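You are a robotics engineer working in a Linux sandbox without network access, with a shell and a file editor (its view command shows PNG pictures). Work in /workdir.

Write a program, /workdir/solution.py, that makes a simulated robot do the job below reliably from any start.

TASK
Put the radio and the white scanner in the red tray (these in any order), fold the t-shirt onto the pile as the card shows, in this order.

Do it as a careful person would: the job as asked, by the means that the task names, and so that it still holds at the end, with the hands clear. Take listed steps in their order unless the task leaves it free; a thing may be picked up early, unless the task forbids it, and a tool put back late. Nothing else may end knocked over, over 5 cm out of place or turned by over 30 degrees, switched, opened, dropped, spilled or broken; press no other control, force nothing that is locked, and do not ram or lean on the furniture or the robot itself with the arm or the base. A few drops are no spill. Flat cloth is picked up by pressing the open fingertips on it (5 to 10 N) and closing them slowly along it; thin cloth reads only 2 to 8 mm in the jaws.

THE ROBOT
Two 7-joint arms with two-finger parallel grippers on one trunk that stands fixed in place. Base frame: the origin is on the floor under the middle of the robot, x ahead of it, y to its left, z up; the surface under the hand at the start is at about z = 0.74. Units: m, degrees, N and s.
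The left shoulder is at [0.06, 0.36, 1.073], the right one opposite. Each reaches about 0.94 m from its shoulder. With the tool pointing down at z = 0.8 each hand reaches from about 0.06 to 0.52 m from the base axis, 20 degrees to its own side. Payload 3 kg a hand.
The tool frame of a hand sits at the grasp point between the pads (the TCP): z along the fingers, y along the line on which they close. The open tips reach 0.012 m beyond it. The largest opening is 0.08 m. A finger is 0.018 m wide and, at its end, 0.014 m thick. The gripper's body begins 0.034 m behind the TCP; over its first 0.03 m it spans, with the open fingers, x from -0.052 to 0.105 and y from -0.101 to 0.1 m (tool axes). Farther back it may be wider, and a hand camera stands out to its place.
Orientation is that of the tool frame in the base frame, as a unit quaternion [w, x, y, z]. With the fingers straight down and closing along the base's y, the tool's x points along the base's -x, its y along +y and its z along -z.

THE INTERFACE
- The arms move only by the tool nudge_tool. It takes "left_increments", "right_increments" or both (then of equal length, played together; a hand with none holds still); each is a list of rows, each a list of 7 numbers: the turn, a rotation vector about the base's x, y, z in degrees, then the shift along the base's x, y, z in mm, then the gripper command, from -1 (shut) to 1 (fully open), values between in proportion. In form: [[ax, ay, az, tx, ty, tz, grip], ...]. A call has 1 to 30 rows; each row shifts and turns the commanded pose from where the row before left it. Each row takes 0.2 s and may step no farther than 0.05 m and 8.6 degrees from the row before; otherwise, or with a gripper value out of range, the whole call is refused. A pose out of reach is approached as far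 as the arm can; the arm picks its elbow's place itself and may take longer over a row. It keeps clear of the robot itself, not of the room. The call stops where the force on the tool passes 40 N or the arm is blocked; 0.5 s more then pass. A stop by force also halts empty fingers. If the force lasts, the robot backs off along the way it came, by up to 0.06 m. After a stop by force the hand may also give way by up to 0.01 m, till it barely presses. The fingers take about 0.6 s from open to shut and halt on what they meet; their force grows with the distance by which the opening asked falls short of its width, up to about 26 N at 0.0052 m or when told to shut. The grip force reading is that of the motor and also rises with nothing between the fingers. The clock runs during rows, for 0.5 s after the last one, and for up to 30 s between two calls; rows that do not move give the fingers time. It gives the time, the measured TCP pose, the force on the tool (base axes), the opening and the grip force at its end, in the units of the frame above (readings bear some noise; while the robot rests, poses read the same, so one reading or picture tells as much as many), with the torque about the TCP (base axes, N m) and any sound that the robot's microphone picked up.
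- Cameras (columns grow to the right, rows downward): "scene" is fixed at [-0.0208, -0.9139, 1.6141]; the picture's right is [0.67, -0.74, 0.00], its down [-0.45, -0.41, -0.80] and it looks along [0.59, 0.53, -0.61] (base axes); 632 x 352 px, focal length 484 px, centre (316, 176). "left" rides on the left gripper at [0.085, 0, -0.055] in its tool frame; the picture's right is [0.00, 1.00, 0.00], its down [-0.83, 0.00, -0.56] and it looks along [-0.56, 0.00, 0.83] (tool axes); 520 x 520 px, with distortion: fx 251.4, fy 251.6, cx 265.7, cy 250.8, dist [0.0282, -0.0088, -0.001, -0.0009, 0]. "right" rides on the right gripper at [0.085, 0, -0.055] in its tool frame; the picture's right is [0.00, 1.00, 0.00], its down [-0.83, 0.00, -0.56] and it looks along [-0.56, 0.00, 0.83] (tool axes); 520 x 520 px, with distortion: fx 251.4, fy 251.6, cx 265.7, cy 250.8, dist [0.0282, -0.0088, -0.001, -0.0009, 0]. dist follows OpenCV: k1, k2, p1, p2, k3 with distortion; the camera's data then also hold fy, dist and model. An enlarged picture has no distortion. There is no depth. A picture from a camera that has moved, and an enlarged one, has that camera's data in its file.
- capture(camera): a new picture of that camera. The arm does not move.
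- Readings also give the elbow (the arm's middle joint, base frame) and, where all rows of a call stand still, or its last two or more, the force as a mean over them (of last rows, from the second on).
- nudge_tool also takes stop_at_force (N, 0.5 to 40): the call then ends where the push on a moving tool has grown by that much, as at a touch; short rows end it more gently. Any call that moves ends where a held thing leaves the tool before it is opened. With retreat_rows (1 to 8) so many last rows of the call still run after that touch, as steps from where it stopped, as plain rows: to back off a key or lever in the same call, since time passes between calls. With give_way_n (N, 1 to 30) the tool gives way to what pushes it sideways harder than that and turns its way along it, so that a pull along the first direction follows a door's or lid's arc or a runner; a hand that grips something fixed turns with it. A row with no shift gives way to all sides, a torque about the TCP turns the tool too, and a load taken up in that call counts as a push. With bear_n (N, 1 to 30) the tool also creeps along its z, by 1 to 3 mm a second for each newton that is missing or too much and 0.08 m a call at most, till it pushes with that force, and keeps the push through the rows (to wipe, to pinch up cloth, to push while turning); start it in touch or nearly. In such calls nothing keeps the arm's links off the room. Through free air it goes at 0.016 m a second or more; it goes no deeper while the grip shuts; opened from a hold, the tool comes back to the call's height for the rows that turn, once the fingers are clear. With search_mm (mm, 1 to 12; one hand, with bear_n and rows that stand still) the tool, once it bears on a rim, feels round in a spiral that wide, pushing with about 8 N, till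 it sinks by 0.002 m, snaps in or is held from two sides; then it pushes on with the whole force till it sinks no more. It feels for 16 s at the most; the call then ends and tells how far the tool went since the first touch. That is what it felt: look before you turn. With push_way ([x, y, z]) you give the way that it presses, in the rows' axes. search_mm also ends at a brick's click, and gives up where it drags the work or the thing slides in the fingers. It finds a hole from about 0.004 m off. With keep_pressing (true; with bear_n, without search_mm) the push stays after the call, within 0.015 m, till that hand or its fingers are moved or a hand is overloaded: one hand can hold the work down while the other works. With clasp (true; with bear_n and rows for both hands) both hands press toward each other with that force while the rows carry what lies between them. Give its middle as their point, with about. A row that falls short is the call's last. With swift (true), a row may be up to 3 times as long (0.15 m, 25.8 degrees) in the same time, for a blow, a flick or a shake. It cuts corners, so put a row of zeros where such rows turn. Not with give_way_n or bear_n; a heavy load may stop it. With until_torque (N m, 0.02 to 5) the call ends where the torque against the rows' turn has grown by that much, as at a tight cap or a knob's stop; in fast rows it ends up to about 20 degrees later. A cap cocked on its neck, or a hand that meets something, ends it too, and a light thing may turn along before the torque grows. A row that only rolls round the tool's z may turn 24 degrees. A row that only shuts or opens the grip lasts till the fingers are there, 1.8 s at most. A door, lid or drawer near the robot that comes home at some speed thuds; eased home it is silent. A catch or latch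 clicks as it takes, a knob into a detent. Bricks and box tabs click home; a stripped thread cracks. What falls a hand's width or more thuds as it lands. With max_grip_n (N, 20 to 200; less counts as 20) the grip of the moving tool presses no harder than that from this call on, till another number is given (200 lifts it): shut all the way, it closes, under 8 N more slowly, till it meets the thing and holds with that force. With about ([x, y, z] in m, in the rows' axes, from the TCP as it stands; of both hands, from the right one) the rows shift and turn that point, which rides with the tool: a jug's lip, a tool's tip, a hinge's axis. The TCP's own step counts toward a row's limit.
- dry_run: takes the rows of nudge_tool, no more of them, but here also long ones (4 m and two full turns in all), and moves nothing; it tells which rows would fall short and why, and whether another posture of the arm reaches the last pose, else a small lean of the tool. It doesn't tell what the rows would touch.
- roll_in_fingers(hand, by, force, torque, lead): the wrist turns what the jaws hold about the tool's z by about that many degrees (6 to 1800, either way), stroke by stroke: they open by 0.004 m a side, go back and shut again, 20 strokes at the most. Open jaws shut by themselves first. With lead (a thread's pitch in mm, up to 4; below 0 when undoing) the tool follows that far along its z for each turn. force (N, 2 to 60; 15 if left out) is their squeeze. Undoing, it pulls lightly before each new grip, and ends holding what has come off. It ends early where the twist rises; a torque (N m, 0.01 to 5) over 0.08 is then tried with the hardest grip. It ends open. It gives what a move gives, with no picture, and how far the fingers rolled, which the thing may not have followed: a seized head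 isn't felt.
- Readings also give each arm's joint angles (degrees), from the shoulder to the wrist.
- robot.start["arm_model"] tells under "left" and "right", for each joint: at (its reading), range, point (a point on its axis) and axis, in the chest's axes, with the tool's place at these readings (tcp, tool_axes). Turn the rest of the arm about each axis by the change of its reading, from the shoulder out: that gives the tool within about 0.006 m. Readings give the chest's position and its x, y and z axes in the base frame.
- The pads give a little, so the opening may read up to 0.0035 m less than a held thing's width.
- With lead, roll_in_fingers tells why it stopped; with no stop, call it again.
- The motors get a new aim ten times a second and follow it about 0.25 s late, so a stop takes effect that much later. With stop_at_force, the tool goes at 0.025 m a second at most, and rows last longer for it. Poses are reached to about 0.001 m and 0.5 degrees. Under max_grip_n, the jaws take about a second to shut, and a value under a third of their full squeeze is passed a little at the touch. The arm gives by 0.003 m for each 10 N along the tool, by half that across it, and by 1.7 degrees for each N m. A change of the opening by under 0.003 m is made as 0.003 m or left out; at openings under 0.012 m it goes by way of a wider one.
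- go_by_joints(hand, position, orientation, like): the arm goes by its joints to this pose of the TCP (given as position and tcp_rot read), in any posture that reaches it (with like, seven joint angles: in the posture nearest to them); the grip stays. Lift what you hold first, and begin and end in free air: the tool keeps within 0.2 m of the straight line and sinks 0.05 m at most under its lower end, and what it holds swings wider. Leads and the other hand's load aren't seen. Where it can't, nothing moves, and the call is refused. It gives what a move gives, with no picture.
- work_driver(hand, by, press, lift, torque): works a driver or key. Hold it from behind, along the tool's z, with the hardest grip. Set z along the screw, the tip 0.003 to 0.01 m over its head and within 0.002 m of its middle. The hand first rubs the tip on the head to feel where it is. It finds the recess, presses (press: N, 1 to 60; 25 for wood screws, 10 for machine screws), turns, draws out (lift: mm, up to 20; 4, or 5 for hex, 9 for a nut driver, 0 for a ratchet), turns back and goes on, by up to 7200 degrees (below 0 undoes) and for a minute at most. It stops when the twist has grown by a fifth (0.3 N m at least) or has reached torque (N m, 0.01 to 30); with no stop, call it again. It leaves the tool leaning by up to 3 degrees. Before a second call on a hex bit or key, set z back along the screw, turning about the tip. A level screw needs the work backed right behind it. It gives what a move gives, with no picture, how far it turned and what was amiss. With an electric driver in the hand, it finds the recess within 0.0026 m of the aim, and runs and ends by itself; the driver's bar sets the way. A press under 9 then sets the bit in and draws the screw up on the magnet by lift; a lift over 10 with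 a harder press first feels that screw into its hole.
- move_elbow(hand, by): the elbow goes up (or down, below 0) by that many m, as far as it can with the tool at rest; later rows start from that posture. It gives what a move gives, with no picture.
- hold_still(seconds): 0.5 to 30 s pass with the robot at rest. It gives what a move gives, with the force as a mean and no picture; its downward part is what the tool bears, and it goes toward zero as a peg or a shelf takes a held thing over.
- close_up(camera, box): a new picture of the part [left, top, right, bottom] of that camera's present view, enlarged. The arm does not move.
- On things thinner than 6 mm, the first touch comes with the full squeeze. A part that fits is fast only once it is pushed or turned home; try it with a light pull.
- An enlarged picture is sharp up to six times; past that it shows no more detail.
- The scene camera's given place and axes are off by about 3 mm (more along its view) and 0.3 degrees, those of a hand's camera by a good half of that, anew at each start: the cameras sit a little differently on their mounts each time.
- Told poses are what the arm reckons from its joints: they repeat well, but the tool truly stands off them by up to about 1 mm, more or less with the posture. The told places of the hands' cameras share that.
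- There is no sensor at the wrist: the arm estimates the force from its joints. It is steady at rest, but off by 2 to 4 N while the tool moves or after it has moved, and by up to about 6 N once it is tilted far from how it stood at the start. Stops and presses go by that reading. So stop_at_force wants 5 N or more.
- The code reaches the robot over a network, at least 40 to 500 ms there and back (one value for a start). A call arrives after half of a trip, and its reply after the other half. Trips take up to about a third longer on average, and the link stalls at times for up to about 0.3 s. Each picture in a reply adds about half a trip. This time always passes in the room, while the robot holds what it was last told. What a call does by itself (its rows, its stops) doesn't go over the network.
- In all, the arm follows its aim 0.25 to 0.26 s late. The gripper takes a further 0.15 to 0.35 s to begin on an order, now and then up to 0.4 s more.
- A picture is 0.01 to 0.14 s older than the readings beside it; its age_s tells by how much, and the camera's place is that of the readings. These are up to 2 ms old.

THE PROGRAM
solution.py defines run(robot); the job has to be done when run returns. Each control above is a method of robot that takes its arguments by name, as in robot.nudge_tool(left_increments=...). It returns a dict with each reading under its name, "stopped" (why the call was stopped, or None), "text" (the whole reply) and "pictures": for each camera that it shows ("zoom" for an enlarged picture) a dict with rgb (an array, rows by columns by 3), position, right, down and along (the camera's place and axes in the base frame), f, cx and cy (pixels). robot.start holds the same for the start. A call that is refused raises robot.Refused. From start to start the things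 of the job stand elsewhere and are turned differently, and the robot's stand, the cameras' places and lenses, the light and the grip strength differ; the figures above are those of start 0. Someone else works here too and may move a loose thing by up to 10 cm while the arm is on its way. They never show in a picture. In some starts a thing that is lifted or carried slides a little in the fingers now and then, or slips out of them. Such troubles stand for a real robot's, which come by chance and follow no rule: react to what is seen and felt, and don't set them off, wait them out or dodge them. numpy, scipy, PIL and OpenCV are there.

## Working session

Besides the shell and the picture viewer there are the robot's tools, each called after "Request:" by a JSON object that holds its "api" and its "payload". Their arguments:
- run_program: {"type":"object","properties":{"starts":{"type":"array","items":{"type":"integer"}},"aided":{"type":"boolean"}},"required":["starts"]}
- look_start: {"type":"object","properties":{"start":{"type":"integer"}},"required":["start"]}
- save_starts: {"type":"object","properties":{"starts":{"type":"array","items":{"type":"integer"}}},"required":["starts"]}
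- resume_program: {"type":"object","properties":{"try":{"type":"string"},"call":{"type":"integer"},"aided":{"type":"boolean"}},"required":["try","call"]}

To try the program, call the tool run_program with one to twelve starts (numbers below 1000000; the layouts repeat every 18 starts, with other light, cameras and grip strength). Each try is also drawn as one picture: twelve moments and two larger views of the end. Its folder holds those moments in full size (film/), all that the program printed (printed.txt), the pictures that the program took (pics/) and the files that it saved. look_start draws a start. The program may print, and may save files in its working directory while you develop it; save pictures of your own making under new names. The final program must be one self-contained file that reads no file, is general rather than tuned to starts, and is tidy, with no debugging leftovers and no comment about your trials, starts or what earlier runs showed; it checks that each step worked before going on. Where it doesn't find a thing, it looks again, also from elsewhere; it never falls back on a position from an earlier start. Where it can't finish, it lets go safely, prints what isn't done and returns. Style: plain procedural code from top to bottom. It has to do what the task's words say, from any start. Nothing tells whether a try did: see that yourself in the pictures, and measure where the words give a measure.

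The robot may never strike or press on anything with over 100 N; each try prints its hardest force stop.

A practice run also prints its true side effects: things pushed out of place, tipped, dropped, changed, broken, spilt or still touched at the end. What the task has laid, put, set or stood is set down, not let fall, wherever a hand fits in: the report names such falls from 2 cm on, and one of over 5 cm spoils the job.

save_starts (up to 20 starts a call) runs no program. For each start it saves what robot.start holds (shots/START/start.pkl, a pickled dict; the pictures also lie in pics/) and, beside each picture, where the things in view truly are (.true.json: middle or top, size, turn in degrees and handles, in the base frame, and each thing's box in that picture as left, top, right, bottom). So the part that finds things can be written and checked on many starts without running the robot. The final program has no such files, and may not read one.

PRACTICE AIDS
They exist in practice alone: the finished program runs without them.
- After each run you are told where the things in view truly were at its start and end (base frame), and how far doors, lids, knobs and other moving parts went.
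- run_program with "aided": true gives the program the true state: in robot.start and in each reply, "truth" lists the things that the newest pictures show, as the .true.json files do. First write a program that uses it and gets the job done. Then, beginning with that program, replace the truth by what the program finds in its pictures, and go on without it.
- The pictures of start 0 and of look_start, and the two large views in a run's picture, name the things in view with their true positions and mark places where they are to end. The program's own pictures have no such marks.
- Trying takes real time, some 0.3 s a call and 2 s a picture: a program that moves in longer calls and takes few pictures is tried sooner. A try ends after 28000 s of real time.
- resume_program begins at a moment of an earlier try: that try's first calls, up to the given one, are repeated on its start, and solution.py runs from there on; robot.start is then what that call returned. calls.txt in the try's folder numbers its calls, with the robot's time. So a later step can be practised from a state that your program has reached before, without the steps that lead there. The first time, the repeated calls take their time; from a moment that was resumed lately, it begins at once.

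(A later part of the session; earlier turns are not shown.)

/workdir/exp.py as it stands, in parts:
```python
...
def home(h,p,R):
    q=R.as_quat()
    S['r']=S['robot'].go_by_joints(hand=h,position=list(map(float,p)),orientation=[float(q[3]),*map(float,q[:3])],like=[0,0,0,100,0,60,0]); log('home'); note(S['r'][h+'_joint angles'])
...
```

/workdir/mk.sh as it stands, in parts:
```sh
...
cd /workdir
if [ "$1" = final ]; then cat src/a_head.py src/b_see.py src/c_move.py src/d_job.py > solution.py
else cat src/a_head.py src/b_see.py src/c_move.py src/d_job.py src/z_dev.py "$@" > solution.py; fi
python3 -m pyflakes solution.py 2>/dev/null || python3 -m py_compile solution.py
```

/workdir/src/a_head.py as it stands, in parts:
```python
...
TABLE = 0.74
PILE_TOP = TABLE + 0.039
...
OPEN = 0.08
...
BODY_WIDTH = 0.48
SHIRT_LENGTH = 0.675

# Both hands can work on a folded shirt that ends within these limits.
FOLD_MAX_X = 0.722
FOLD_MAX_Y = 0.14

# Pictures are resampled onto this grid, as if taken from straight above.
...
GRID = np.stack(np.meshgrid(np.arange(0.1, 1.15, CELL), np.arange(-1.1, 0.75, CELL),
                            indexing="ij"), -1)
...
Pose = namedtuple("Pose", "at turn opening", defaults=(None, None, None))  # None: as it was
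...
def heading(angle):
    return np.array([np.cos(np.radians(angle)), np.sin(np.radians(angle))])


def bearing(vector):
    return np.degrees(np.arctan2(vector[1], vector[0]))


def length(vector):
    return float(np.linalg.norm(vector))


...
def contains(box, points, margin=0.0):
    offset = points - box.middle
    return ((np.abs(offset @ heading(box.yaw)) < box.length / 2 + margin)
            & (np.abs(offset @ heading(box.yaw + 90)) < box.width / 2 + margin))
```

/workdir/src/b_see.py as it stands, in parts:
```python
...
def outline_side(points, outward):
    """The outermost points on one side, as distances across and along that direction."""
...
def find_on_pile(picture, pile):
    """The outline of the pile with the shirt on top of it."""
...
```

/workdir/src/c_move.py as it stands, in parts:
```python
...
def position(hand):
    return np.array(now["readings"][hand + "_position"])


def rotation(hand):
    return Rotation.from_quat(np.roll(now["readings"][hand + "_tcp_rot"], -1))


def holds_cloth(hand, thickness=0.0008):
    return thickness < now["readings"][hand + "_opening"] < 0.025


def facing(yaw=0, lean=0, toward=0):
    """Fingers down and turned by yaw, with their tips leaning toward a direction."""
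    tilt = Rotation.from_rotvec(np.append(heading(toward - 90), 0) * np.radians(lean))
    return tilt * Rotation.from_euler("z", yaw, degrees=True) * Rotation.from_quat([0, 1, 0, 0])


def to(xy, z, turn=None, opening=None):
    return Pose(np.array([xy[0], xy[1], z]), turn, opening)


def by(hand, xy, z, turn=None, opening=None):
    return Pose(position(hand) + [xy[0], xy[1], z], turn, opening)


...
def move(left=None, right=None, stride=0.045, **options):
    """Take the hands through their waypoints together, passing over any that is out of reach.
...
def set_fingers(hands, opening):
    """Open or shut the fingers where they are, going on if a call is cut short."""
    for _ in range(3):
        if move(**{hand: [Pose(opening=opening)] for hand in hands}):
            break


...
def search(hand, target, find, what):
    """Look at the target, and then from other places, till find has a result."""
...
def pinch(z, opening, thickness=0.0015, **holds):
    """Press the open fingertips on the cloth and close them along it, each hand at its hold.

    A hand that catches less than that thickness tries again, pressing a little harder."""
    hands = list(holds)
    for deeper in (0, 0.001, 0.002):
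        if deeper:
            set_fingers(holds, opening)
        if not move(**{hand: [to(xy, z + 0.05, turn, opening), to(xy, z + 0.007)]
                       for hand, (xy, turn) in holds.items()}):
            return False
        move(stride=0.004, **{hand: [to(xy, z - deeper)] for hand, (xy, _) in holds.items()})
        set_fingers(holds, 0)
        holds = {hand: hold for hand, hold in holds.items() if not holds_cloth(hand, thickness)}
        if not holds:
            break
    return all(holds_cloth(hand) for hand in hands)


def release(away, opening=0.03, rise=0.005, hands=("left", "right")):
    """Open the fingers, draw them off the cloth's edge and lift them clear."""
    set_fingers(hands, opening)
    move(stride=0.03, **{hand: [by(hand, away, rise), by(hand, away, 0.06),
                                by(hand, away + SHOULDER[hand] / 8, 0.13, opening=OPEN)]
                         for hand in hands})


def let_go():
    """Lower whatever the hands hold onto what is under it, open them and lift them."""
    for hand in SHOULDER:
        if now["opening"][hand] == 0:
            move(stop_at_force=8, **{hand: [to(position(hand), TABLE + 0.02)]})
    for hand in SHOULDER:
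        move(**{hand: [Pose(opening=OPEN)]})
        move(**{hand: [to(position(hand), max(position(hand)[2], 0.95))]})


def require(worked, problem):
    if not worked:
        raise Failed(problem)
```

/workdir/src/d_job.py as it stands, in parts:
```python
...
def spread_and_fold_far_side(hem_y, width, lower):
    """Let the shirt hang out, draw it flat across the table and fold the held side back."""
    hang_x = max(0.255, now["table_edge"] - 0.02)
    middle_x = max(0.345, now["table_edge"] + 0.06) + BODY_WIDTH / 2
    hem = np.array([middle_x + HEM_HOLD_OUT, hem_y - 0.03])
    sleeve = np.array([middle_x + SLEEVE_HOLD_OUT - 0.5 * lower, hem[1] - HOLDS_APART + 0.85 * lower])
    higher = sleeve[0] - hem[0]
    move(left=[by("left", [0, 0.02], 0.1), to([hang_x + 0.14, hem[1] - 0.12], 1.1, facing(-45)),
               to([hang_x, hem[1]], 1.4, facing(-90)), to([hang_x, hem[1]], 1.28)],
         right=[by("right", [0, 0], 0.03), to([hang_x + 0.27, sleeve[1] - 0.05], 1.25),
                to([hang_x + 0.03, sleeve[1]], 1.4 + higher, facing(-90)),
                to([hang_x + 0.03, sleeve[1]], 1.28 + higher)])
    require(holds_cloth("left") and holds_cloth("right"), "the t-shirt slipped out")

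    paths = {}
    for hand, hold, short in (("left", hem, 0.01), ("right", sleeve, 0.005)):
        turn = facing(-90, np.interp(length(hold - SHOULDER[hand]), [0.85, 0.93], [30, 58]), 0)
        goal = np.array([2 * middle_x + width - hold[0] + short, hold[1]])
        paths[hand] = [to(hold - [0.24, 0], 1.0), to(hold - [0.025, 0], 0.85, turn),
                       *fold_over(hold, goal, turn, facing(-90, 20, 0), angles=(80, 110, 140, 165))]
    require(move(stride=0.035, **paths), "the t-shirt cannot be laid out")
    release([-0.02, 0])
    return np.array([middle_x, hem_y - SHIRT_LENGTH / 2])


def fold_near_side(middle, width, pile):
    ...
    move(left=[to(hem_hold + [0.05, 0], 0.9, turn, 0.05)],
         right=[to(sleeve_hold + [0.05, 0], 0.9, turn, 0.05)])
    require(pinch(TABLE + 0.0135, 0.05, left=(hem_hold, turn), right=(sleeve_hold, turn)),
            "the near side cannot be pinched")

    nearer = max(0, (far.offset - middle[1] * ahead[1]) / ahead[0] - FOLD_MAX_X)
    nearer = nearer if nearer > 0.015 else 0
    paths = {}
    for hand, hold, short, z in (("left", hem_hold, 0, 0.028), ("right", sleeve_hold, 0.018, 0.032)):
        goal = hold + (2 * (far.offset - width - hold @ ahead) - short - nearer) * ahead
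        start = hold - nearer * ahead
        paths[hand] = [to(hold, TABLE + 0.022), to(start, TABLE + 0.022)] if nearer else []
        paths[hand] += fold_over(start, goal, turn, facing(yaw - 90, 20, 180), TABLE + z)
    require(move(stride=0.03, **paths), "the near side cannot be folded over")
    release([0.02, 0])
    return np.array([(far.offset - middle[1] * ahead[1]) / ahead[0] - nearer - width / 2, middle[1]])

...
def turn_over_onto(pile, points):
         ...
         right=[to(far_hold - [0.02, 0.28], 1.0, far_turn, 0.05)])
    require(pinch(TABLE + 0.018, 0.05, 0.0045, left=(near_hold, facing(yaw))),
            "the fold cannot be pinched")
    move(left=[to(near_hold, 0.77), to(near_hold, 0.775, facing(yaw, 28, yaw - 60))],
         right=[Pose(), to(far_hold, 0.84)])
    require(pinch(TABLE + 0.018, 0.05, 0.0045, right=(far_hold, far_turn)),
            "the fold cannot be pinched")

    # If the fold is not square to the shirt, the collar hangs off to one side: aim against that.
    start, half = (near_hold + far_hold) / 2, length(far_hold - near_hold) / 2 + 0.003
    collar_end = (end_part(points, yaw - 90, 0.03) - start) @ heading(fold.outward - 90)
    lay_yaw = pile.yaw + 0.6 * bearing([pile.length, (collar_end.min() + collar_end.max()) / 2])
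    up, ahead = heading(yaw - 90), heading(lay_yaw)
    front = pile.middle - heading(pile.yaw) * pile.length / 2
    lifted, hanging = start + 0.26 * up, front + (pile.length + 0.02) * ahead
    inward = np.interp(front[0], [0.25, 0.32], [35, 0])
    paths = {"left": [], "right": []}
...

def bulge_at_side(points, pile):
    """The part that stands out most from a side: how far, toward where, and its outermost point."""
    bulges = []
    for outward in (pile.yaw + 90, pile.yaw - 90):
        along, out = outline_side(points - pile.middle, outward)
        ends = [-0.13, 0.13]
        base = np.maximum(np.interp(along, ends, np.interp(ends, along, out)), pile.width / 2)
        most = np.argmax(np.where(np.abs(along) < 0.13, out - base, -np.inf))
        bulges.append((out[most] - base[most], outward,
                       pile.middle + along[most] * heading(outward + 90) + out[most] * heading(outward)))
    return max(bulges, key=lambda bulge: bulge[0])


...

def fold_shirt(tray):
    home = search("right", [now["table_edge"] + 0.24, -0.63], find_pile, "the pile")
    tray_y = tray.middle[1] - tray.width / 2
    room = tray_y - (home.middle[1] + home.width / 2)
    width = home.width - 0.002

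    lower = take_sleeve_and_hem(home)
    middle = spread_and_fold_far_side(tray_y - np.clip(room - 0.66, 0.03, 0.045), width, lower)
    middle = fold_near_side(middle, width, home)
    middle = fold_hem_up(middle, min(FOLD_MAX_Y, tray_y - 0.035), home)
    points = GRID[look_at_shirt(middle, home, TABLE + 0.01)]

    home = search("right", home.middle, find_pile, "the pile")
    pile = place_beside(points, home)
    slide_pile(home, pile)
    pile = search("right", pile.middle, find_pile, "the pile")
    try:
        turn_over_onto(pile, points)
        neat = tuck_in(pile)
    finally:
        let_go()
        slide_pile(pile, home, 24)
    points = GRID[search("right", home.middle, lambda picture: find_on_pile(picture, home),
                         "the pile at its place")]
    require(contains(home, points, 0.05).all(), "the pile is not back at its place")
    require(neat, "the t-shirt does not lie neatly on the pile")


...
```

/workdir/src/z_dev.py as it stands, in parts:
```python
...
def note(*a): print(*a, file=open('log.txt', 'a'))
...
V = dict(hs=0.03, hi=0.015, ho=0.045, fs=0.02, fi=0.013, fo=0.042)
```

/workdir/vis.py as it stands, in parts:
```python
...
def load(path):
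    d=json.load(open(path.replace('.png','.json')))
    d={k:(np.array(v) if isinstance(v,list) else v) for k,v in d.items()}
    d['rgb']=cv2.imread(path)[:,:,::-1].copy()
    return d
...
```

View /workdir/tmp/box.png

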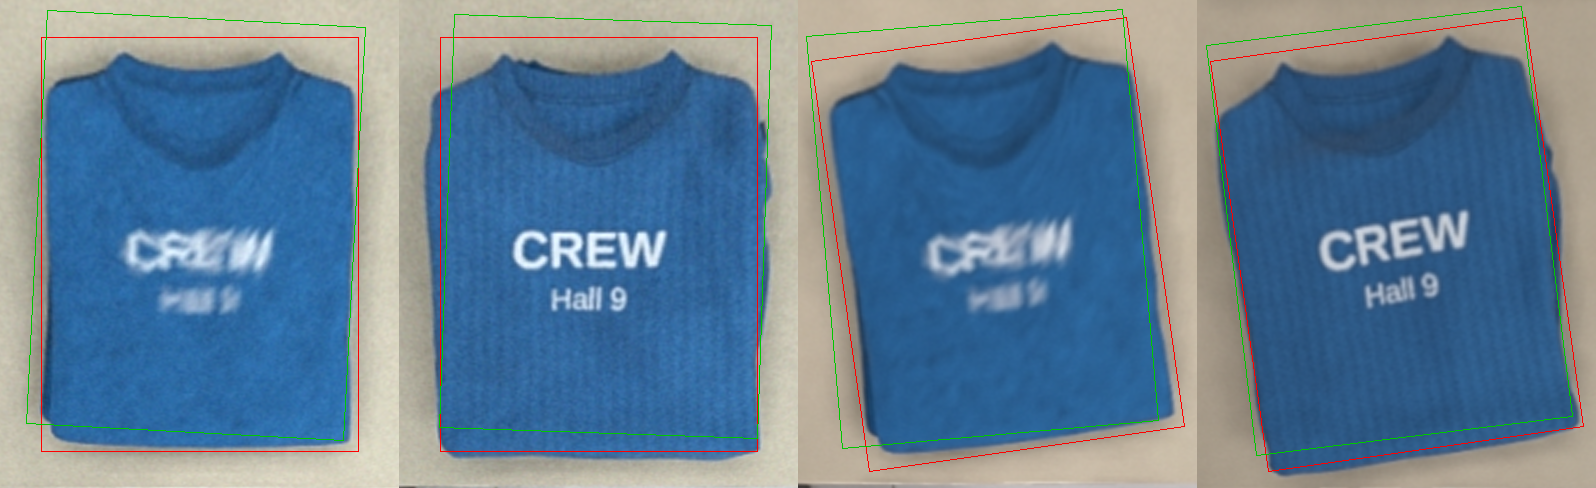

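```bash
cd /workdir && python3 - <<'E'
def sub(p,*pairs):
    s=open(p).read()
    for a,b in pairs:
        assert s.count(a)==1,(s.count(a),a)
        s=s.replace(a,b)
    open(p,'w').write(s)
sub('src/c_move.py',
('''            set_fingers(holds, opening)
''','''            set_fingers(holds, opening)
            move(**{hand: [by(hand, [0, 0], 0.03)] for hand in holds})
'''),
('''            move(stop_at_force=8, **{hand: [to(position(hand), TABLE + 0.02)]})
''','''            upright = facing(bearing(rotation(hand).apply([0, 1, 0])) - 90)
            move(stop_at_force=8, **{hand: [Pose(turn=upright), to(position(hand), TABLE + 0.025)]})
'''))
sub('src/a_head.py',
('''SHIRT_LENGTH = 0.675
''','''SHIRT_LENGTH = 0.675

# The folded sides give a little at the hem when the shirt is turned over, so each is
# folded in by this much more there.
TAPER = 0.007
'''))
s=open('src/d_job.py').read()
a=s.index('    # If the fold is not square'); b=s.index('def fold_shirt(')
s=s[:a]+'''    # While it hangs the hands come closer: bowed, the shirt keeps its layers together.
    start, half = (near_hold + far_hold) / 2, length(far_hold - near_hold) / 2 + 0.003
    up, ahead = heading(yaw - 90), heading(pile.yaw)
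    front = pile.middle - ahead * pile.length / 2
    lifted, hanging = start + 0.26 * up, front + (pile.length + 0.02) * ahead
    inward = np.interp(front[0], [0.25, 0.32], [35, 0])
    paths = {"left": [], "right": []}
    for xy, z, turned, closer, left_lean, right_lean in (
            (start + 0.02 * up, 0.85, 0, 0, (30, -75), (20, 60)),
            (start + 0.12 * up, 1.02, 0, 0.5, (30, -75), (20, 60)),
            (lifted, 1.17, 0, 1, (30, -75), (20, 60)),
            ((lifted + hanging) / 2, 1.17, 0.5, 1, (42, -60), (22, 70)),
            (hanging, 1.15, 1, 1, (55, -45), (25, 70)),
            (front + 0.27 * ahead, 1.05, 1, 1, (45, -50), (25, 70)),
            (front + 0.13 * ahead, 0.94, 1, 0.5, (30, -65), (22, 80)),
            (front + 0.065 * ahead, 0.85, 1, 0, (22, -90 - inward), (18, 90 + inward)),
            (front + 0.033 * ahead, 0.808, 1, 0, (22, -90 - inward), (18, 90 + inward))):
        across = yaw + turned * (pile.yaw - 91 - yaw)
        out = (half - closer * V["sag"]) * heading(across)
        paths["left"].append(to(xy - out, z, facing(across, *left_lean)))
        paths["right"].append(to(xy + out, z, facing(across, *right_lean)))
    move(stride=0.036, **{hand: path[:5] for hand, path in paths.items()})
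    require(holds_cloth("left") and holds_cloth("right"), "the t-shirt slipped out")
    require(move(stride=0.025, **{hand: path[5:] for hand, path in paths.items()}),
            "the t-shirt cannot be laid on the pile")
    release(-0.05 * ahead, 0.04, 0.01)


def look_at_pile(pile):
    """The cells that the pile and the shirt on it cover."""
    return GRID[search("right", pile.middle, lambda picture: find_on_pile(picture, pile), "the pile")]


def side_bulge(points, pile, outward):
    """How far something stands out from one side of the pile, which way, and its outermost point."""
    along, out = outline_side(points - pile.middle, outward)
    most, way = np.argmax(out), heading(outward)
    return (out[most] - min(np.median(out), pile.width / 2 + 0.008), way,
            pile.middle + along[most] * heading(outward + 90) + out[most] * way)


def tuck_in(pile):
    """Push in what sticks out at the sides; tell whether the shirt then lies neatly on the pile."""
    for tries_left in range(3, -1, -1):
        points = look_at_pile(pile)
        bulge, way, tip = max((side_bulge(points, pile, pile.yaw + side) for side in (90, -90)),
                              key=lambda found: found[0])
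        if not (0.012 < bulge < 0.06 and tries_left):
            return bulge < 0.015 and contains(pile, points, 0.035).all()
        rim = tip - way * ((tip - pile.middle) @ way - pile.width / 2)
        move(right=[to(tip + 0.024 * way, 0.9, facing(pile.yaw + 90), 0.02),
                    to(tip + 0.024 * way, PILE_TOP + 0.005)])
        move(stride=0.012, right=[to(rim + 0.019 * way, PILE_TOP + 0.005),
                                  to(rim + 0.016 * way, PILE_TOP + 0.015),
                                  to(tip - (bulge + 0.007) * way, PILE_TOP + 0.015),
                                  to(rim + 0.04 * way, PILE_TOP + 0.017)])
        move(right=[by("right", 0.01 * way, 0.12, opening=OPEN)])


'''+s[b:]
open('src/d_job.py','w').write(s)
sub('src/d_job.py',
('''    points = GRID[search("right", home.middle, lambda picture: find_on_pile(picture, home),
                         "the pile at its place")]
    require(contains(home, points, 0.05).all(), "the pile is not back at its place")
''','''    require(contains(home, look_at_pile(home), 0.05).all(), "the pile is not back at its place")
'''),
('width = home.width - 0.002','width = home.width - V["narrow"]'),
('(("left", hem, 0.01), ("right", sleeve, 0.005))','(("left", hem, 0.01 - 2 * TAPER), ("right", sleeve, 0.005))'),
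('(("left", hem_hold, 0, 0.028), ("right", sleeve_hold, 0.018, 0.032))','(("left", hem_hold, -4 * TAPER, 0.028),\n                                 ("right", sleeve_hold, 0.018, 0.032))'),
)
s=open('src/d_job.py').read().replace('V["hi"]','0.025').replace('V["ho"]','0.064').replace('V["hl"]','4')
s=s.replace('''    z = TABLE + 0.0135 + np.sin(np.radians(4)) * 0.064 / 3
    require(pinch(z, 0.064, 0.0035, left=(far_hold, far_turn)), "the hem cannot be pinched")''','''    require(pinch(TABLE + 0.015, 0.064, 0.0035, left=(far_hold, far_turn)),
            "the hem cannot be pinched")''').replace('''    require(pinch(z, 0.064, 0.0035, right=(near_hold, near_turn)), "the hem cannot be pinched")''','''    require(pinch(TABLE + 0.015, 0.064, 0.0035, right=(near_hold, near_turn)),
            "the hem cannot be pinched")''').replace("pile.length - 0.033 - 0.025","pile.length - 0.06")
open('src/d_job.py','w').write(s)
sub('src/z_dev.py',("bulge_at_side","side_bulge"))
E
cat > tmp/x_var.py <<'E'
def vary(K):
    i = STARTS.index(K)
    V.clear()
    V.update(sag=[0.018,0.026][i%2], narrow=[0.002,0.007][i//2%2])
    note('VAR', V)
STARTS = [342, 343, 344, 345, 346, 347, 348, 350, 352, 353, 354, 357]
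E
./mk.sh tmp/x_var.py; grep -n 'V\[' src/d_job.py
```

```text
293:        out = (half - closer * V["sag"]) * heading(across)
338:    width = home.width - V["narrow"]
```

Request:
{"api": "run_program", "payload": {"starts": [342,343,344,345,346,347,348,350,352,353,354,357], "aided": true}}

```text
start 342: the program ran to its end; ended at 283 s after 122 calls; force stops 0; side effects: none; picture: runs/034_start342/film.png
truly, at the start (base frame, m): radio middle [0.536, 0.109, 0.753], turned 100.0 degrees; red tray top [0.52, 0.37, 0.744], turned -90.0 degrees; white scanner middle [0.646, 0.198, 0.751], turned 91.0 degrees; blue t-shirt middle [0.598, -0.207, 0.762], its own corners (two of the hem, then the upper outer ends) [[0.565, -0.284, 0.743], [0.381, -0.167, 0.742], [0.73, 0.066, 0.748], [0.513, -0.348, 0.741]], the middle of its top edge [0.802, -0.241, 0.742], 37% lying open; red tray middle [0.52, 0.37, 0.755], turned -90.0 degrees
truly, at the end (base frame, m): radio middle [0.576, 0.369, 0.757], turned 90.0 degrees; red tray top [0.52, 0.37, 0.744], turned -90.0 degrees; white scanner middle [0.462, 0.374, 0.755], turned 89.0 degrees; blue t-shirt middle [0.47, -0.626, 0.794], its own corners (two of the hem, then the upper outer ends) [[0.593, -0.606, 0.789], [0.599, -0.71, 0.787], [0.567, -0.68, 0.794], [0.559, -0.551, 0.799]], the middle of its top edge [0.657, -0.629, 0.781], 27% lying open; folded blue t-shirt middle [0.497, -0.629, 0.769], turned -90.0 degrees; folded blue t-shirt middle [0.516, -0.627, 0.749], turned -91.0 degrees; red tray middle [0.52, 0.37, 0.755], turned -90.0 degrees

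start 343: the program ran to its end; ended at 316 s after 122 calls; force stops 0; side effects: none; picture: runs/034_start343/film.png
truly, at the start (base frame, m): radio middle [0.487, 0.168, 0.753], turned -1.0 degrees; red tray top [0.52, 0.37, 0.744], turned -90.0 degrees; white scanner middle [0.767, 0.151, 0.751], turned 19.0 degrees; blue t-shirt middle [0.506, -0.213, 0.762], its own corners (two of the hem, then the upper outer ends) [[0.475, -0.29, 0.743], [0.289, -0.177, 0.742], [0.633, 0.063, 0.748], [0.424, -0.356, 0.741]], the middle of its top edge [0.712, -0.242, 0.742], 37% lying open; red tray middle [0.52, 0.37, 0.755], turned -90.0 degrees
truly, at the end (base frame, m): radio middle [0.463, 0.365, 0.757], turned -90.0 degrees; red tray top [0.52, 0.37, 0.744], turned -90.0 degrees; white scanner middle [0.576, 0.368, 0.755], turned -90.0 degrees; blue t-shirt middle [0.495, -0.564, 0.795], its own corners (two of the hem, then the upper outer ends) [[0.618, -0.507, 0.783], [0.626, -0.634, 0.784], [0.587, -0.635, 0.791], [0.577, -0.496, 0.795]], the middle of its top edge [0.689, -0.569, 0.781], 27% lying open; folded blue t-shirt middle [0.524, -0.557, 0.769], turned -86.0 degrees; folded blue t-shirt middle [0.536, -0.555, 0.749], turned -87.0 degrees; red tray middle [0.52, 0.37, 0.755], turned -90.0 degrees

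start 344: the program ran to its end; ended at 271 s after 123 calls; force stops 1, the hardest at 40 N; side effects: none; picture: runs/034_start344/film.png
truly, at the start (base frame, m): radio middle [0.3, 0.021, 0.753], turned -95.0 degrees; red tray top [0.47, 0.22, 0.744], turned -90.0 degrees; white scanner middle [0.396, -0.018, 0.751], turned -47.0 degrees; blue t-shirt middle [0.565, -0.345, 0.762], its own corners (two of the hem, then the upper outer ends) [[0.54, -0.424, 0.743], [0.345, -0.327, 0.742], [0.668, -0.06, 0.748], [0.495, -0.494, 0.741]], the middle of its top edge [0.772, -0.357, 0.742], 37% lying open; red tray middle [0.47, 0.22, 0.755], turned -90.0 degrees
truly, at the end (base frame, m): radio middle [0.41, 0.216, 0.757], turned -91.0 degrees; red tray top [0.47, 0.22, 0.744], turned -90.0 degrees; white scanner middle [0.525, 0.222, 0.755], turned -90.0 degrees; blue t-shirt middle [0.426, -0.74, 0.792], its own corners (two of the hem, then the upper outer ends) [[0.548, -0.675, 0.781], [0.57, -0.818, 0.784], [0.526, -0.793, 0.797], [0.502, -0.698, 0.793]], the middle of its top edge [0.608, -0.751, 0.781], 28% lying open; folded blue t-shirt middle [0.448, -0.74, 0.769], turned -88.0 degrees; folded blue t-shirt middle [0.462, -0.743, 0.749], turned -90.0 degrees

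start 345: the program ran to its end; ended at 298 s after 136 calls; force stops 0; side effects: none; picture: runs/034_start345/film.png
truly, at the start (base frame, m): radio middle [0.556, -0.043, 0.753], turned -142.0 degrees; red tray top [0.67, 0.27, 0.744], turned -90.0 degrees; white scanner middle [0.706, 0.061, 0.751], turned -19.0 degrees; blue t-shirt middle [0.701, -0.306, 0.762], its own corners (two of the hem, then the upper outer ends) [[0.668, -0.382, 0.743], [0.484, -0.265, 0.742], [0.834, -0.033, 0.748], [0.615, -0.447, 0.741]], the middle of its top edge [0.905, -0.34, 0.742], 37% lying open; red tray middle [0.67, 0.27, 0.755], turned -90.0 degrees
truly, at the end (base frame, m): radio middle [0.611, 0.263, 0.757], turned -90.0 degrees; red tray top [0.67, 0.27, 0.744], turned -90.0 degrees; white scanner middle [0.726, 0.268, 0.755], turned -90.0 degrees; blue t-shirt middle [0.627, -0.686, 0.795], its own corners (two of the hem, then the upper outer ends) [[0.752, -0.631, 0.784], [0.76, -0.747, 0.783], [0.724, -0.739, 0.798], [0.701, -0.604, 0.799]], the middle of its top edge [0.816, -0.672, 0.781], 28% lying open; folded blue t-shirt middle [0.651, -0.676, 0.769], turned -82.0 degrees; folded blue t-shirt middle [0.665, -0.672, 0.749], turned -84.0 degrees

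start 346: the program ran to its end; ended at 295 s after 126 calls; force stops 0; side effects: none; picture: runs/034_start346/film.png
truly, at the start (base frame, m): radio middle [0.388, 0.159, 0.753], turned 179.0 degrees; red tray top [0.47, 0.42, 0.744], turned -90.0 degrees; white scanner middle [0.627, 0.248, 0.751], turned -118.0 degrees; blue t-shirt middle [0.581, -0.14, 0.762], its own corners (two of the hem, then the upper outer ends) [[0.558, -0.22, 0.743], [0.36, -0.129, 0.742], [0.675, 0.148, 0.748], [0.516, -0.291, 0.741]], the middle of its top edge [0.788, -0.146, 0.742], 37% lying open; red tray middle [0.47, 0.42, 0.755], turned -90.0 degrees
truly, at the end (base frame, m): radio middle [0.414, 0.422, 0.757], turned 89.0 degrees; red tray top [0.47, 0.42, 0.744], turned -90.0 degrees; white scanner middle [0.528, 0.422, 0.755], turned -90.0 degrees; blue t-shirt middle [0.39, -0.518, 0.794], its own corners (two of the hem, then the upper outer ends) [[0.51, -0.466, 0.791], [0.532, -0.621, 0.785], [0.477, -0.602, 0.813], [0.461, -0.453, 0.806]], the middle of its top edge [0.568, -0.516, 0.781], 27% lying open; folded blue t-shirt middle [0.429, -0.509, 0.769], turned -88.0 degrees; folded blue t-shirt middle [0.444, -0.51, 0.749], turned -89.0 degrees; red tray middle [0.47, 0.42, 0.755], turned -90.0 degrees

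start 347: the program ran to its end; ended at 310 s after 122 calls; force stops 0; side effects: none; picture: runs/034_start347/film.png
truly, at the start (base frame, m): radio middle [0.477, 0.062, 0.753], turned -87.0 degrees; red tray top [0.52, 0.27, 0.744], turned -90.0 degrees; white scanner middle [0.673, 0.105, 0.751], turned 18.0 degrees; blue t-shirt middle [0.612, -0.291, 0.762], its own corners (two of the hem, then the upper outer ends) [[0.585, -0.37, 0.743], [0.392, -0.266, 0.742], [0.724, -0.009, 0.748], [0.537, -0.438, 0.741]], the middle of its top edge [0.818, -0.31, 0.742], 37% lying open; red tray middle [0.52, 0.27, 0.755], turned -90.0 degrees
truly, at the end (base frame, m): radio middle [0.461, 0.263, 0.757], turned -87.0 degrees; red tray top [0.52, 0.27, 0.744], turned -90.0 degrees; white scanner middle [0.575, 0.269, 0.755], turned -91.0 degrees; blue t-shirt middle [0.505, -0.708, 0.794], its own corners (two of the hem, then the upper outer ends) [[0.628, -0.675, 0.783], [0.634, -0.795, 0.782], [0.595, -0.78, 0.803], [0.578, -0.624, 0.798]], the middle of its top edge [0.684, -0.703, 0.781], 27% lying open; folded blue t-shirt middle [0.523, -0.711, 0.769], turned -88.0 degrees; folded blue t-shirt middle [0.536, -0.711, 0.749], turned -89.0 degrees; red tray middle [0.52, 0.27, 0.755], turned -90.0 degrees

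start 348: the program ran to its end; ended at 293 s after 126 calls; force stops 0; side effects: none; picture: runs/034_start348/film.png
truly, at the start (base frame, m): radio middle [0.431, 0.11, 0.753], turned 81.0 degrees; red tray top [0.47, 0.37, 0.744], turned -90.0 degrees; white scanner middle [0.606, 0.231, 0.751], turned 73.0 degrees; blue t-shirt middle [0.487, -0.194, 0.762], its own corners (two of the hem, then the upper outer ends) [[0.457, -0.272, 0.743], [0.268, -0.163, 0.742], [0.608, 0.084, 0.748], [0.408, -0.339, 0.741]], the middle of its top edge [0.693, -0.219, 0.742], 37% lying open; red tray middle [0.47, 0.37, 0.755], turned -90.0 degrees
truly, at the end (base frame, m): radio middle [0.411, 0.37, 0.757], turned 90.0 degrees; red tray top [0.47, 0.37, 0.744], turned -90.0 degrees; white scanner middle [0.524, 0.371, 0.755], turned 91.0 degrees; blue t-shirt middle [0.412, -0.567, 0.794], its own corners (two of the hem, then the upper outer ends) [[0.53, -0.491, 0.782], [0.531, -0.636, 0.784], [0.506, -0.642, 0.801], [0.489, -0.479, 0.797]], the middle of its top edge [0.602, -0.578, 0.781], 29% lying open; folded blue t-shirt middle [0.44, -0.565, 0.769], turned -91.0 degrees; folded blue t-shirt middle [0.456, -0.572, 0.749], turned -93.0 degrees; red tray middle [0.47, 0.37, 0.755], turned -90.0 degrees

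start 350: the program ran to its end; ended at 302 s after 134 calls; force stops 0; side effects: none; picture: runs/034_start350/film.png
truly, at the start (base frame, m): radio middle [0.546, 0.135, 0.753], turned -3.0 degrees; red tray top [0.52, 0.42, 0.744], turned -90.0 degrees; white scanner middle [0.587, 0.245, 0.751], turned -35.0 degrees; blue t-shirt middle [0.549, -0.141, 0.762], its own corners (two of the hem, then the upper outer ends) [[0.512, -0.215, 0.743], [0.335, -0.088, 0.742], [0.697, 0.124, 0.748], [0.456, -0.277, 0.741]], the middle of its top edge [0.751, -0.186, 0.742], 37% lying open; red tray middle [0.52, 0.42, 0.755], turned -90.0 degrees
truly, at the end (base frame, m): radio middle [0.58, 0.422, 0.757], turned -89.0 degrees; red tray top [0.52, 0.42, 0.744], turned -90.0 degrees; white scanner middle [0.465, 0.423, 0.755], turned -89.0 degrees; blue t-shirt middle [0.484, -0.561, 0.794], its own corners (two of the hem, then the upper outer ends) [[0.603, -0.53, 0.782], [0.604, -0.625, 0.781], [0.576, -0.613, 0.798], [0.558, -0.494, 0.791]], the middle of its top edge [0.676, -0.553, 0.781], 28% lying open; folded blue t-shirt middle [0.507, -0.561, 0.769], turned -89.0 degrees; folded blue t-shirt middle [0.522, -0.563, 0.749], turned -90.0 degrees; red tray middle [0.52, 0.42, 0.755], turned -90.0 degrees

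start 352: the program ran to its end; ended at 23 s after 18 calls; force stops 0; side effects: none; picture: runs/034_start352/film.png
truly, at the start (base frame, m): radio middle [0.435, 0.099, 0.753], turned -116.0 degrees; red tray top [0.52, 0.37, 0.744], turned -90.0 degrees; white scanner middle [0.591, 0.206, 0.751], turned 76.0 degrees; blue t-shirt middle [0.547, -0.195, 0.762], its own corners (two of the hem, then the upper outer ends) [[0.516, -0.272, 0.743], [0.328, -0.161, 0.742], [0.671, 0.082, 0.748], [0.466, -0.339, 0.741]], the middle of its top edge [0.752, -0.223, 0.742], 37% lying open; red tray middle [0.52, 0.37, 0.755], turned -90.0 degrees
truly, at the end (base frame, m): radio middle [0.435, 0.099, 0.753], turned -116.0 degrees; red tray top [0.52, 0.37, 0.744], turned -90.0 degrees; white scanner middle [0.591, 0.206, 0.751], turned 76.0 degrees; blue t-shirt middle [0.547, -0.195, 0.762], its own corners (two of the hem, then the upper outer ends) [[0.516, -0.272, 0.743], [0.328, -0.161, 0.742], [0.671, 0.082, 0.748], [0.466, -0.339, 0.741]], the middle of its top edge [0.752, -0.223, 0.742], 37% lying open; folded blue t-shirt middle [0.519, -0.539, 0.769], turned -96.0 degrees; folded blue t-shirt middle [0.536, -0.541, 0.749], turned -99.0 degrees
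Not done: the radio in the tray, the scanner in the tray, the t-shirt folded on its pile (I cannot find the radio and the tray).

start 353: the program ran to its end; ended at 316 s after 149 calls; force stops 0; side effects: none; picture: runs/034_start353/film.png
truly, at the start (base frame, m): radio middle [0.303, 0.047, 0.753], turned 151.0 degrees; red tray top [0.47, 0.22, 0.744], turned -90.0 degrees; white scanner middle [0.507, -0.018, 0.751], turned 122.0 degrees; blue t-shirt middle [0.497, -0.335, 0.762], its own corners (two of the hem, then the upper outer ends) [[0.467, -0.413, 0.743], [0.278, -0.303, 0.742], [0.619, -0.058, 0.748], [0.417, -0.479, 0.741]], the middle of its top edge [0.703, -0.361, 0.742], 37% lying open; red tray middle [0.47, 0.22, 0.755], turned -90.0 degrees
truly, at the end (base frame, m): radio middle [0.412, 0.223, 0.757], turned 91.0 degrees; red tray top [0.47, 0.22, 0.744], turned -90.0 degrees; white scanner middle [0.525, 0.223, 0.755], turned 90.0 degrees; blue t-shirt middle [0.423, -0.77, 0.793], its own corners (two of the hem, then the upper outer ends) [[0.558, -0.717, 0.782], [0.577, -0.843, 0.783], [0.515, -0.816, 0.803], [0.495, -0.687, 0.806]], the middle of its top edge [0.6, -0.75, 0.781], 27% lying open; folded blue t-shirt middle [0.447, -0.769, 0.769], turned -84.0 degrees; folded blue t-shirt middle [0.46, -0.765, 0.749], turned -85.0 degrees

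start 354: the program ran to its end; ended at 327 s after 131 calls; force stops 0; side effects: none; picture: runs/034_start354/film.png
truly, at the start (base frame, m): radio middle [0.434, 0.019, 0.753], turned 60.0 degrees; red tray top [0.47, 0.27, 0.744], turned -90.0 degrees; white scanner middle [0.603, 0.088, 0.751], turned -44.0 degrees; blue t-shirt middle [0.498, -0.302, 0.762], its own corners (two of the hem, then the upper outer ends) [[0.467, -0.379, 0.743], [0.28, -0.268, 0.742], [0.622, -0.025, 0.748], [0.417, -0.445, 0.741]], the middle of its top edge [0.703, -0.33, 0.742], 37% lying open; red tray middle [0.47, 0.27, 0.755], turned -90.0 degrees
truly, at the end (base frame, m): radio middle [0.415, 0.273, 0.757], turned 91.0 degrees; red tray top [0.47, 0.27, 0.744], turned -90.0 degrees; white scanner middle [0.529, 0.273, 0.755], turned -89.0 degrees; blue t-shirt middle [0.46, -0.691, 0.794], its own corners (two of the hem, then the upper outer ends) [[0.576, -0.634, 0.783], [0.585, -0.782, 0.792], [0.567, -0.758, 0.804], [0.536, -0.598, 0.801]], the middle of its top edge [0.651, -0.688, 0.781], 28% lying open; folded blue t-shirt middle [0.479, -0.687, 0.769], turned -87.0 degrees; folded blue t-shirt middle [0.493, -0.687, 0.749], turned -88.0 degrees; red tray middle [0.47, 0.27, 0.755], turned -90.0 degrees

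start 357: the program ran to its end; ended at 116 s after 89 calls; force stops 0; side effects: none; picture: runs/034_start357/film.png
truly, at the start (base frame, m): radio middle [0.434, 0.164, 0.753], turned 150.0 degrees; red tray top [0.52, 0.42, 0.744], turned -90.0 degrees; white scanner middle [0.615, 0.234, 0.751], turned 113.0 degrees; blue t-shirt middle [0.576, -0.134, 0.762], its own corners (two of the hem, then the upper outer ends) [[0.548, -0.212, 0.743], [0.357, -0.106, 0.742], [0.693, 0.146, 0.748], [0.5, -0.28, 0.741]], the middle of its top edge [0.783, -0.156, 0.742], 37% lying open; red tray middle [0.52, 0.42, 0.755], turned -90.0 degrees
truly, at the end (base frame, m): radio middle [0.46, 0.42, 0.757], turned 90.0 degrees; red tray top [0.52, 0.42, 0.744], turned -90.0 degrees; white scanner middle [0.685, 0.234, 0.751], turned 110.0 degrees; blue t-shirt middle [0.576, -0.134, 0.762], its own corners (two of the hem, then the upper outer ends) [[0.548, -0.212, 0.743], [0.357, -0.106, 0.742], [0.693, 0.146, 0.748], [0.5, -0.28, 0.741]], the middle of its top edge [0.783, -0.156, 0.742], 37% lying open; folded blue t-shirt middle [0.506, -0.551, 0.769], turned -90.0 degrees; folded blue t-shirt middle [0.523, -0.548, 0.749], turned -93.0 degrees
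Not done: the scanner in the tray, the t-shirt folded on its pile (the scanner does not get into the tray).
```

```bash
cd /workdir; python3 met.py 034 | sed -e 's/own \[.*\]\] top/top/' | grep -v "^35[27]" | paste - - | cut -c1-200; grep -v "/go:" runs/034_start352/log.txt | cut -c1-130 | head -12; grep -v "/go:" runs/034_start357/log.txt | cut -c1-150 | sed -n '19,40p'; python3 - <<'E'
import glob,cv2,numpy as np
a=sorted(glob.glob('runs/034_start352/pics/*_left.png')); b=sorted(glob.glob('runs/034_start357/pics/*_left.png'))
print([x[-12:] for x in b])
cv2.imwrite('tmp/a.png',np.hstack([cv2.imread(f) for f in (a[2],b[-3],b[-2])]))
E
```

```text
342 L0 [18 2] hem 70/45 fold 62/57 stops 1 short 0	    corners [[-181,-115],[-171,140],[154,-111],[156,122]] neck [160,0] top 41 | pile moved [-2. -5.] 0 
343 L1 [26 2] hem 52/33 fold 74/70 stops 0 short 0	    corners [[-185,-130],[-179,135],[175,-100],[135,113]] neck [164,-23] top 49 | pile moved [ 5. -3.] -1 
344 L2 [18 7] hem 47/40 fold 65/67 stops 1 short 0	    corners [[-179,-130],[-175,136],[129,-144],[144,118]] neck [160,-17] top 42 | pile moved [0. 0.] 0 
345 L3 [26 7] hem 50/74 fold 70/43 stops 0 short 0	    corners [[-178,-142],[-168,136],[163,-130],[147,109]] neck [164,-19] top 42 | pile moved [-15.  -2.] 1 
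346 L4 [18 2] hem 60/48 fold 80/68 stops 1 short 0	    corners [[-194,-138],[-196,127],[138,-130],[121,119]] neck [139,-12] top 42 | pile moved [ 1. -2.] 1 
347 L5 [26 2] hem 47/49 fold 79/79 stops 0 short 0	    corners [[-176,-128],[-167,138],[137,-122],[151,129]] neck [161,2] top 45 | pile moved [4. 1.] -1 
348 L6 [18 7] hem 54/46 fold 54/76 stops 0 short 0	    corners [[-186,-139],[-177,135],[182,-89],[130,132]] neck [162,-10] top 37 | pile moved [-1.  2.] 1 
350 L8 [26 7] hem 46/43 fold 57/65 stops 0 short 0	    corners [[-178,-132],[-180,116],[167,-118],[143,136]] neck [169,5] top 40 | pile moved [0. 0.] 0 
    corners [[-59,160],[-229,356],[218,398],[62,639]] neck [199,339] top 73 | pile moved [0. 0.] 0 : the radio in the tray, the scanner in the tray, the t-shirt folded on its pile (I cannot find the r
    corners [[-177,-133],[-180,132],[136,-116],[144,135]] neck [154,3] top 50 | pile moved [0. 0.] 0 	354 L12 [18 7] hem 34/75 fold 70/66 stops 1 short 0
    corners [[-177,-134],[-175,130],[160,-121],[142,131]] neck [172,-10] top 41 | pile moved [4. 1.] -1 	    corners [[-149,445],[5,236],[300,452],[163,705]] neck [277,395] top 73 | pile moved [0. 0.]
VAR {'sag': 0.018, 'narrow': 0.002}
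  3 search:395/capture:377       PIC left
      find_table_edge() -> 0.2718
  5 stow:488/capture:377         PIC left
      find_thing(radio) -> None
      find_thing(scanner) -> ([0.5901, 0.2025] 76.4296 0.0759 0.0422)
      find_tray() -> ([0.52, 0.366] 0.0000 0.2370 0.1490)
  7 stow:488/capture:377         PIC left
      find_thing(radio) -> None
      find_thing(scanner) -> ([0.5902, 0.2027] 75.9638 0.0762 0.0417)
      find_tray() -> ([0.52, 0.367] 0.0000 0.2370 0.1510)
  9 stow:488/capture:377         PIC left
 16 stow:504                     t=27/21 l [0.46  0.417 0.919] F[-2.0, -0.2, 0.9] o0.0798 
 18 stow:488/capture:377         PIC left
      find_thing(radio) -> ([0.456, 0.412] -90.0000 0.0890 0.0490)
      find_thing(scanner) -> ([0.6131, 0.2308] -68.1986 0.0760 0.0430)
      find_tray() -> ([0.517, 0.417] 0.0000 0.2390 0.1510)
 20 stow:488/capture:377         PIC left
      find_thing(radio) -> ([0.456, 0.411] -90.0000 0.0870 0.0490)
      find_thing(scanner) -> ([0.6129, 0.2307] -67.6199 0.0763 0.0429)
      find_tray() -> ([0.517, 0.417] 0.0000 0.2390 0.1510)
 22 stow:498/capture:377         PIC left
      find_thing(scanner) -> ([0.615, 0.2294] -67.3802 0.0761 0.0418)
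 23 stow:498/pick_up:475         t=37/29 l [0.615 0.229 0.815] F[-0.7, -0.4, 0.6] o0.0798 
 24 stow:498/capture:377         PIC left
      find_thing(scanner) -> None
 25 stow:503                     t=38/30 l [0.615 0.229 0.815] F[-0.9, -0.9, 0.3] o0.0798 
 26 stow:504                     t=40/32 l [0.615 0.23  0.921] F[1.0, 0.5, -0.5] o0.0798 
 28 stow:488/capture:377         PIC left
      find_thing(radio) -> ([0.456, 0.416] -90.0000 0.0970 0.0490)
      find_thing(scanner) -> ([0.683, 0.231] -69.7751 0.0757 0.0436)
      find_tray() -> ([0.517, 0.418] 0.0000 0.2390 0.1530)
 30 stow:498/capture:377         PIC left
      find_thing(scanner) -> ([0.684, 0.2289] -70.3461 0.0761 0.0420)
['000_left.png', '003_left.png', '006_left.png', '008_left.png', '011_left.png', '023_left.png', '025_left.png', '027_left.png', '030_left.png', '035_left.png', '037_left.png', '039_left.png', '044_left.png', '047_left.png', '049_left.png', '054_left.png', '056_left.png', '058_left.png', '063_left.png', '066_left.png', '068_left.png', '073_left.png', '075_left.png', '077_left.png', '082_left.png', '085_left.png', '087_left.png', '092_left.png', '094_left.png', '096_left.png', '101_left.png']
```

View /workdir/tmp/a.png

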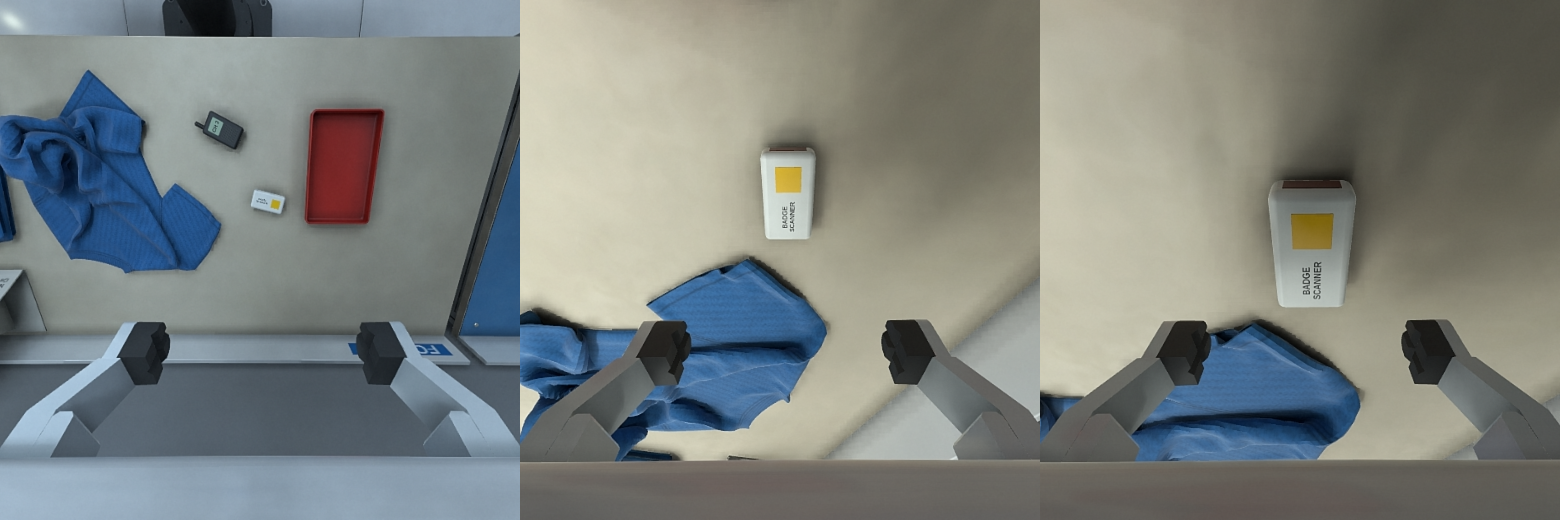

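Request:
{"api": "save_starts", "payload": {"starts": [500,501,502,503,504,505,506,507,508,509,510,511,512,513,514,515,516,517,518,519]}}

```text
shots/500: start.pkl, pics/000_scene.true.json, pics/000_right.true.json, pics/000_left.true.json
shots/501: start.pkl, pics/000_scene.true.json, pics/000_right.true.json, pics/000_left.true.json
shots/502: start.pkl, pics/000_scene.true.json, pics/000_right.true.json, pics/000_left.true.json
shots/503: start.pkl, pics/000_scene.true.json, pics/000_right.true.json, pics/000_left.true.json
shots/504: start.pkl, pics/000_scene.true.json, pics/000_right.true.json, pics/000_left.true.json
shots/505: start.pkl, pics/000_scene.true.json, pics/000_right.true.json, pics/000_left.true.json
shots/506: start.pkl, pics/000_scene.true.json, pics/000_right.true.json, pics/000_left.true.json
shots/507: start.pkl, pics/000_scene.true.json, pics/000_right.true.json, pics/000_left.true.json
shots/508: start.pkl, pics/000_scene.true.json, pics/000_right.true.json, pics/000_left.true.json
shots/509: start.pkl, pics/000_scene.true.json, pics/000_right.true.json, pics/000_left.true.json
shots/510: start.pkl, pics/000_scene.true.json, pics/000_right.true.json, pics/000_left.true.json
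shots/511: start.pkl, pics/000_scene.true.json, pics/000_right.true.json, pics/000_left.true.json
shots/512: start.pkl, pics/000_scene.true.json, pics/000_right.true.json, pics/000_left.true.json
shots/513: start.pkl, pics/000_scene.true.json, pics/000_right.true.json, pics/000_left.true.json
shots/514: start.pkl, pics/000_scene.true.json, pics/000_right.true.json, pics/000_left.true.json
shots/515: start.pkl, pics/000_scene.true.json, pics/000_right.true.json, pics/000_left.true.json
shots/516: start.pkl, pics/000_scene.true.json, pics/000_right.true.json, pics/000_left.true.json
shots/517: start.pkl, pics/000_scene.true.json, pics/000_right.true.json, pics/000_left.true.json
shots/518: start.pkl, pics/000_scene.true.json, pics/000_right.true.json, pics/000_left.true.json
shots/519: start.pkl, pics/000_scene.true.json, pics/000_right.true.json, pics/000_left.true.json
```

```bash
cd /workdir && ls shots | wc -l; ls shots/500 shots/500/pics; python3 -c "
import json; t=json.load(open('shots/500/pics/000_left.true.json')); print(json.dumps(t)[:700])"
```

```text
38
shots/500:
pics
start.pkl

shots/500/pics:
000_left.json
000_left.png
000_left.true.json
000_right.json
000_right.png
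000_right.true.json
000_scene.json
000_scene.png
000_scene.true.json
{"time_s": 0.0, "things": [{"name": "radio", "centre": [0.384, 0.106, 0.753], "size": [0.099, 0.048, 0.026], "yaw": 24.0, "tilt": 0, "foot_top_z": [0.74, 0.766], "box": [46, 66, 140, 158]}, {"name": "red tray", "top": [0.47, 0.37, 0.744], "size": [0.14, 0.23], "yaw": -90.0}, {"name": "white scanner", "centre": [0.628, 0.19, 0.751], "size": [0.076, 0.042, 0.022], "yaw": 46.0, "tilt": 0, "foot_top_z": [0.74, 0.762], "box": [176, 257, 225, 297]}, {"name": "blue t-shirt", "centre": [0.527, -0.193, 0.762], "corners": [[0.312, -0.144, 0.742], [0.446, -0.367, 0.751], [0.76, -0.179, 0.752], [0.647, 0.085, 0.745]], "top_z": 0.852, "own_corners": [[0.492, -0.268, 0.743], [0.312, -0.144, 0.742], [0.671
```

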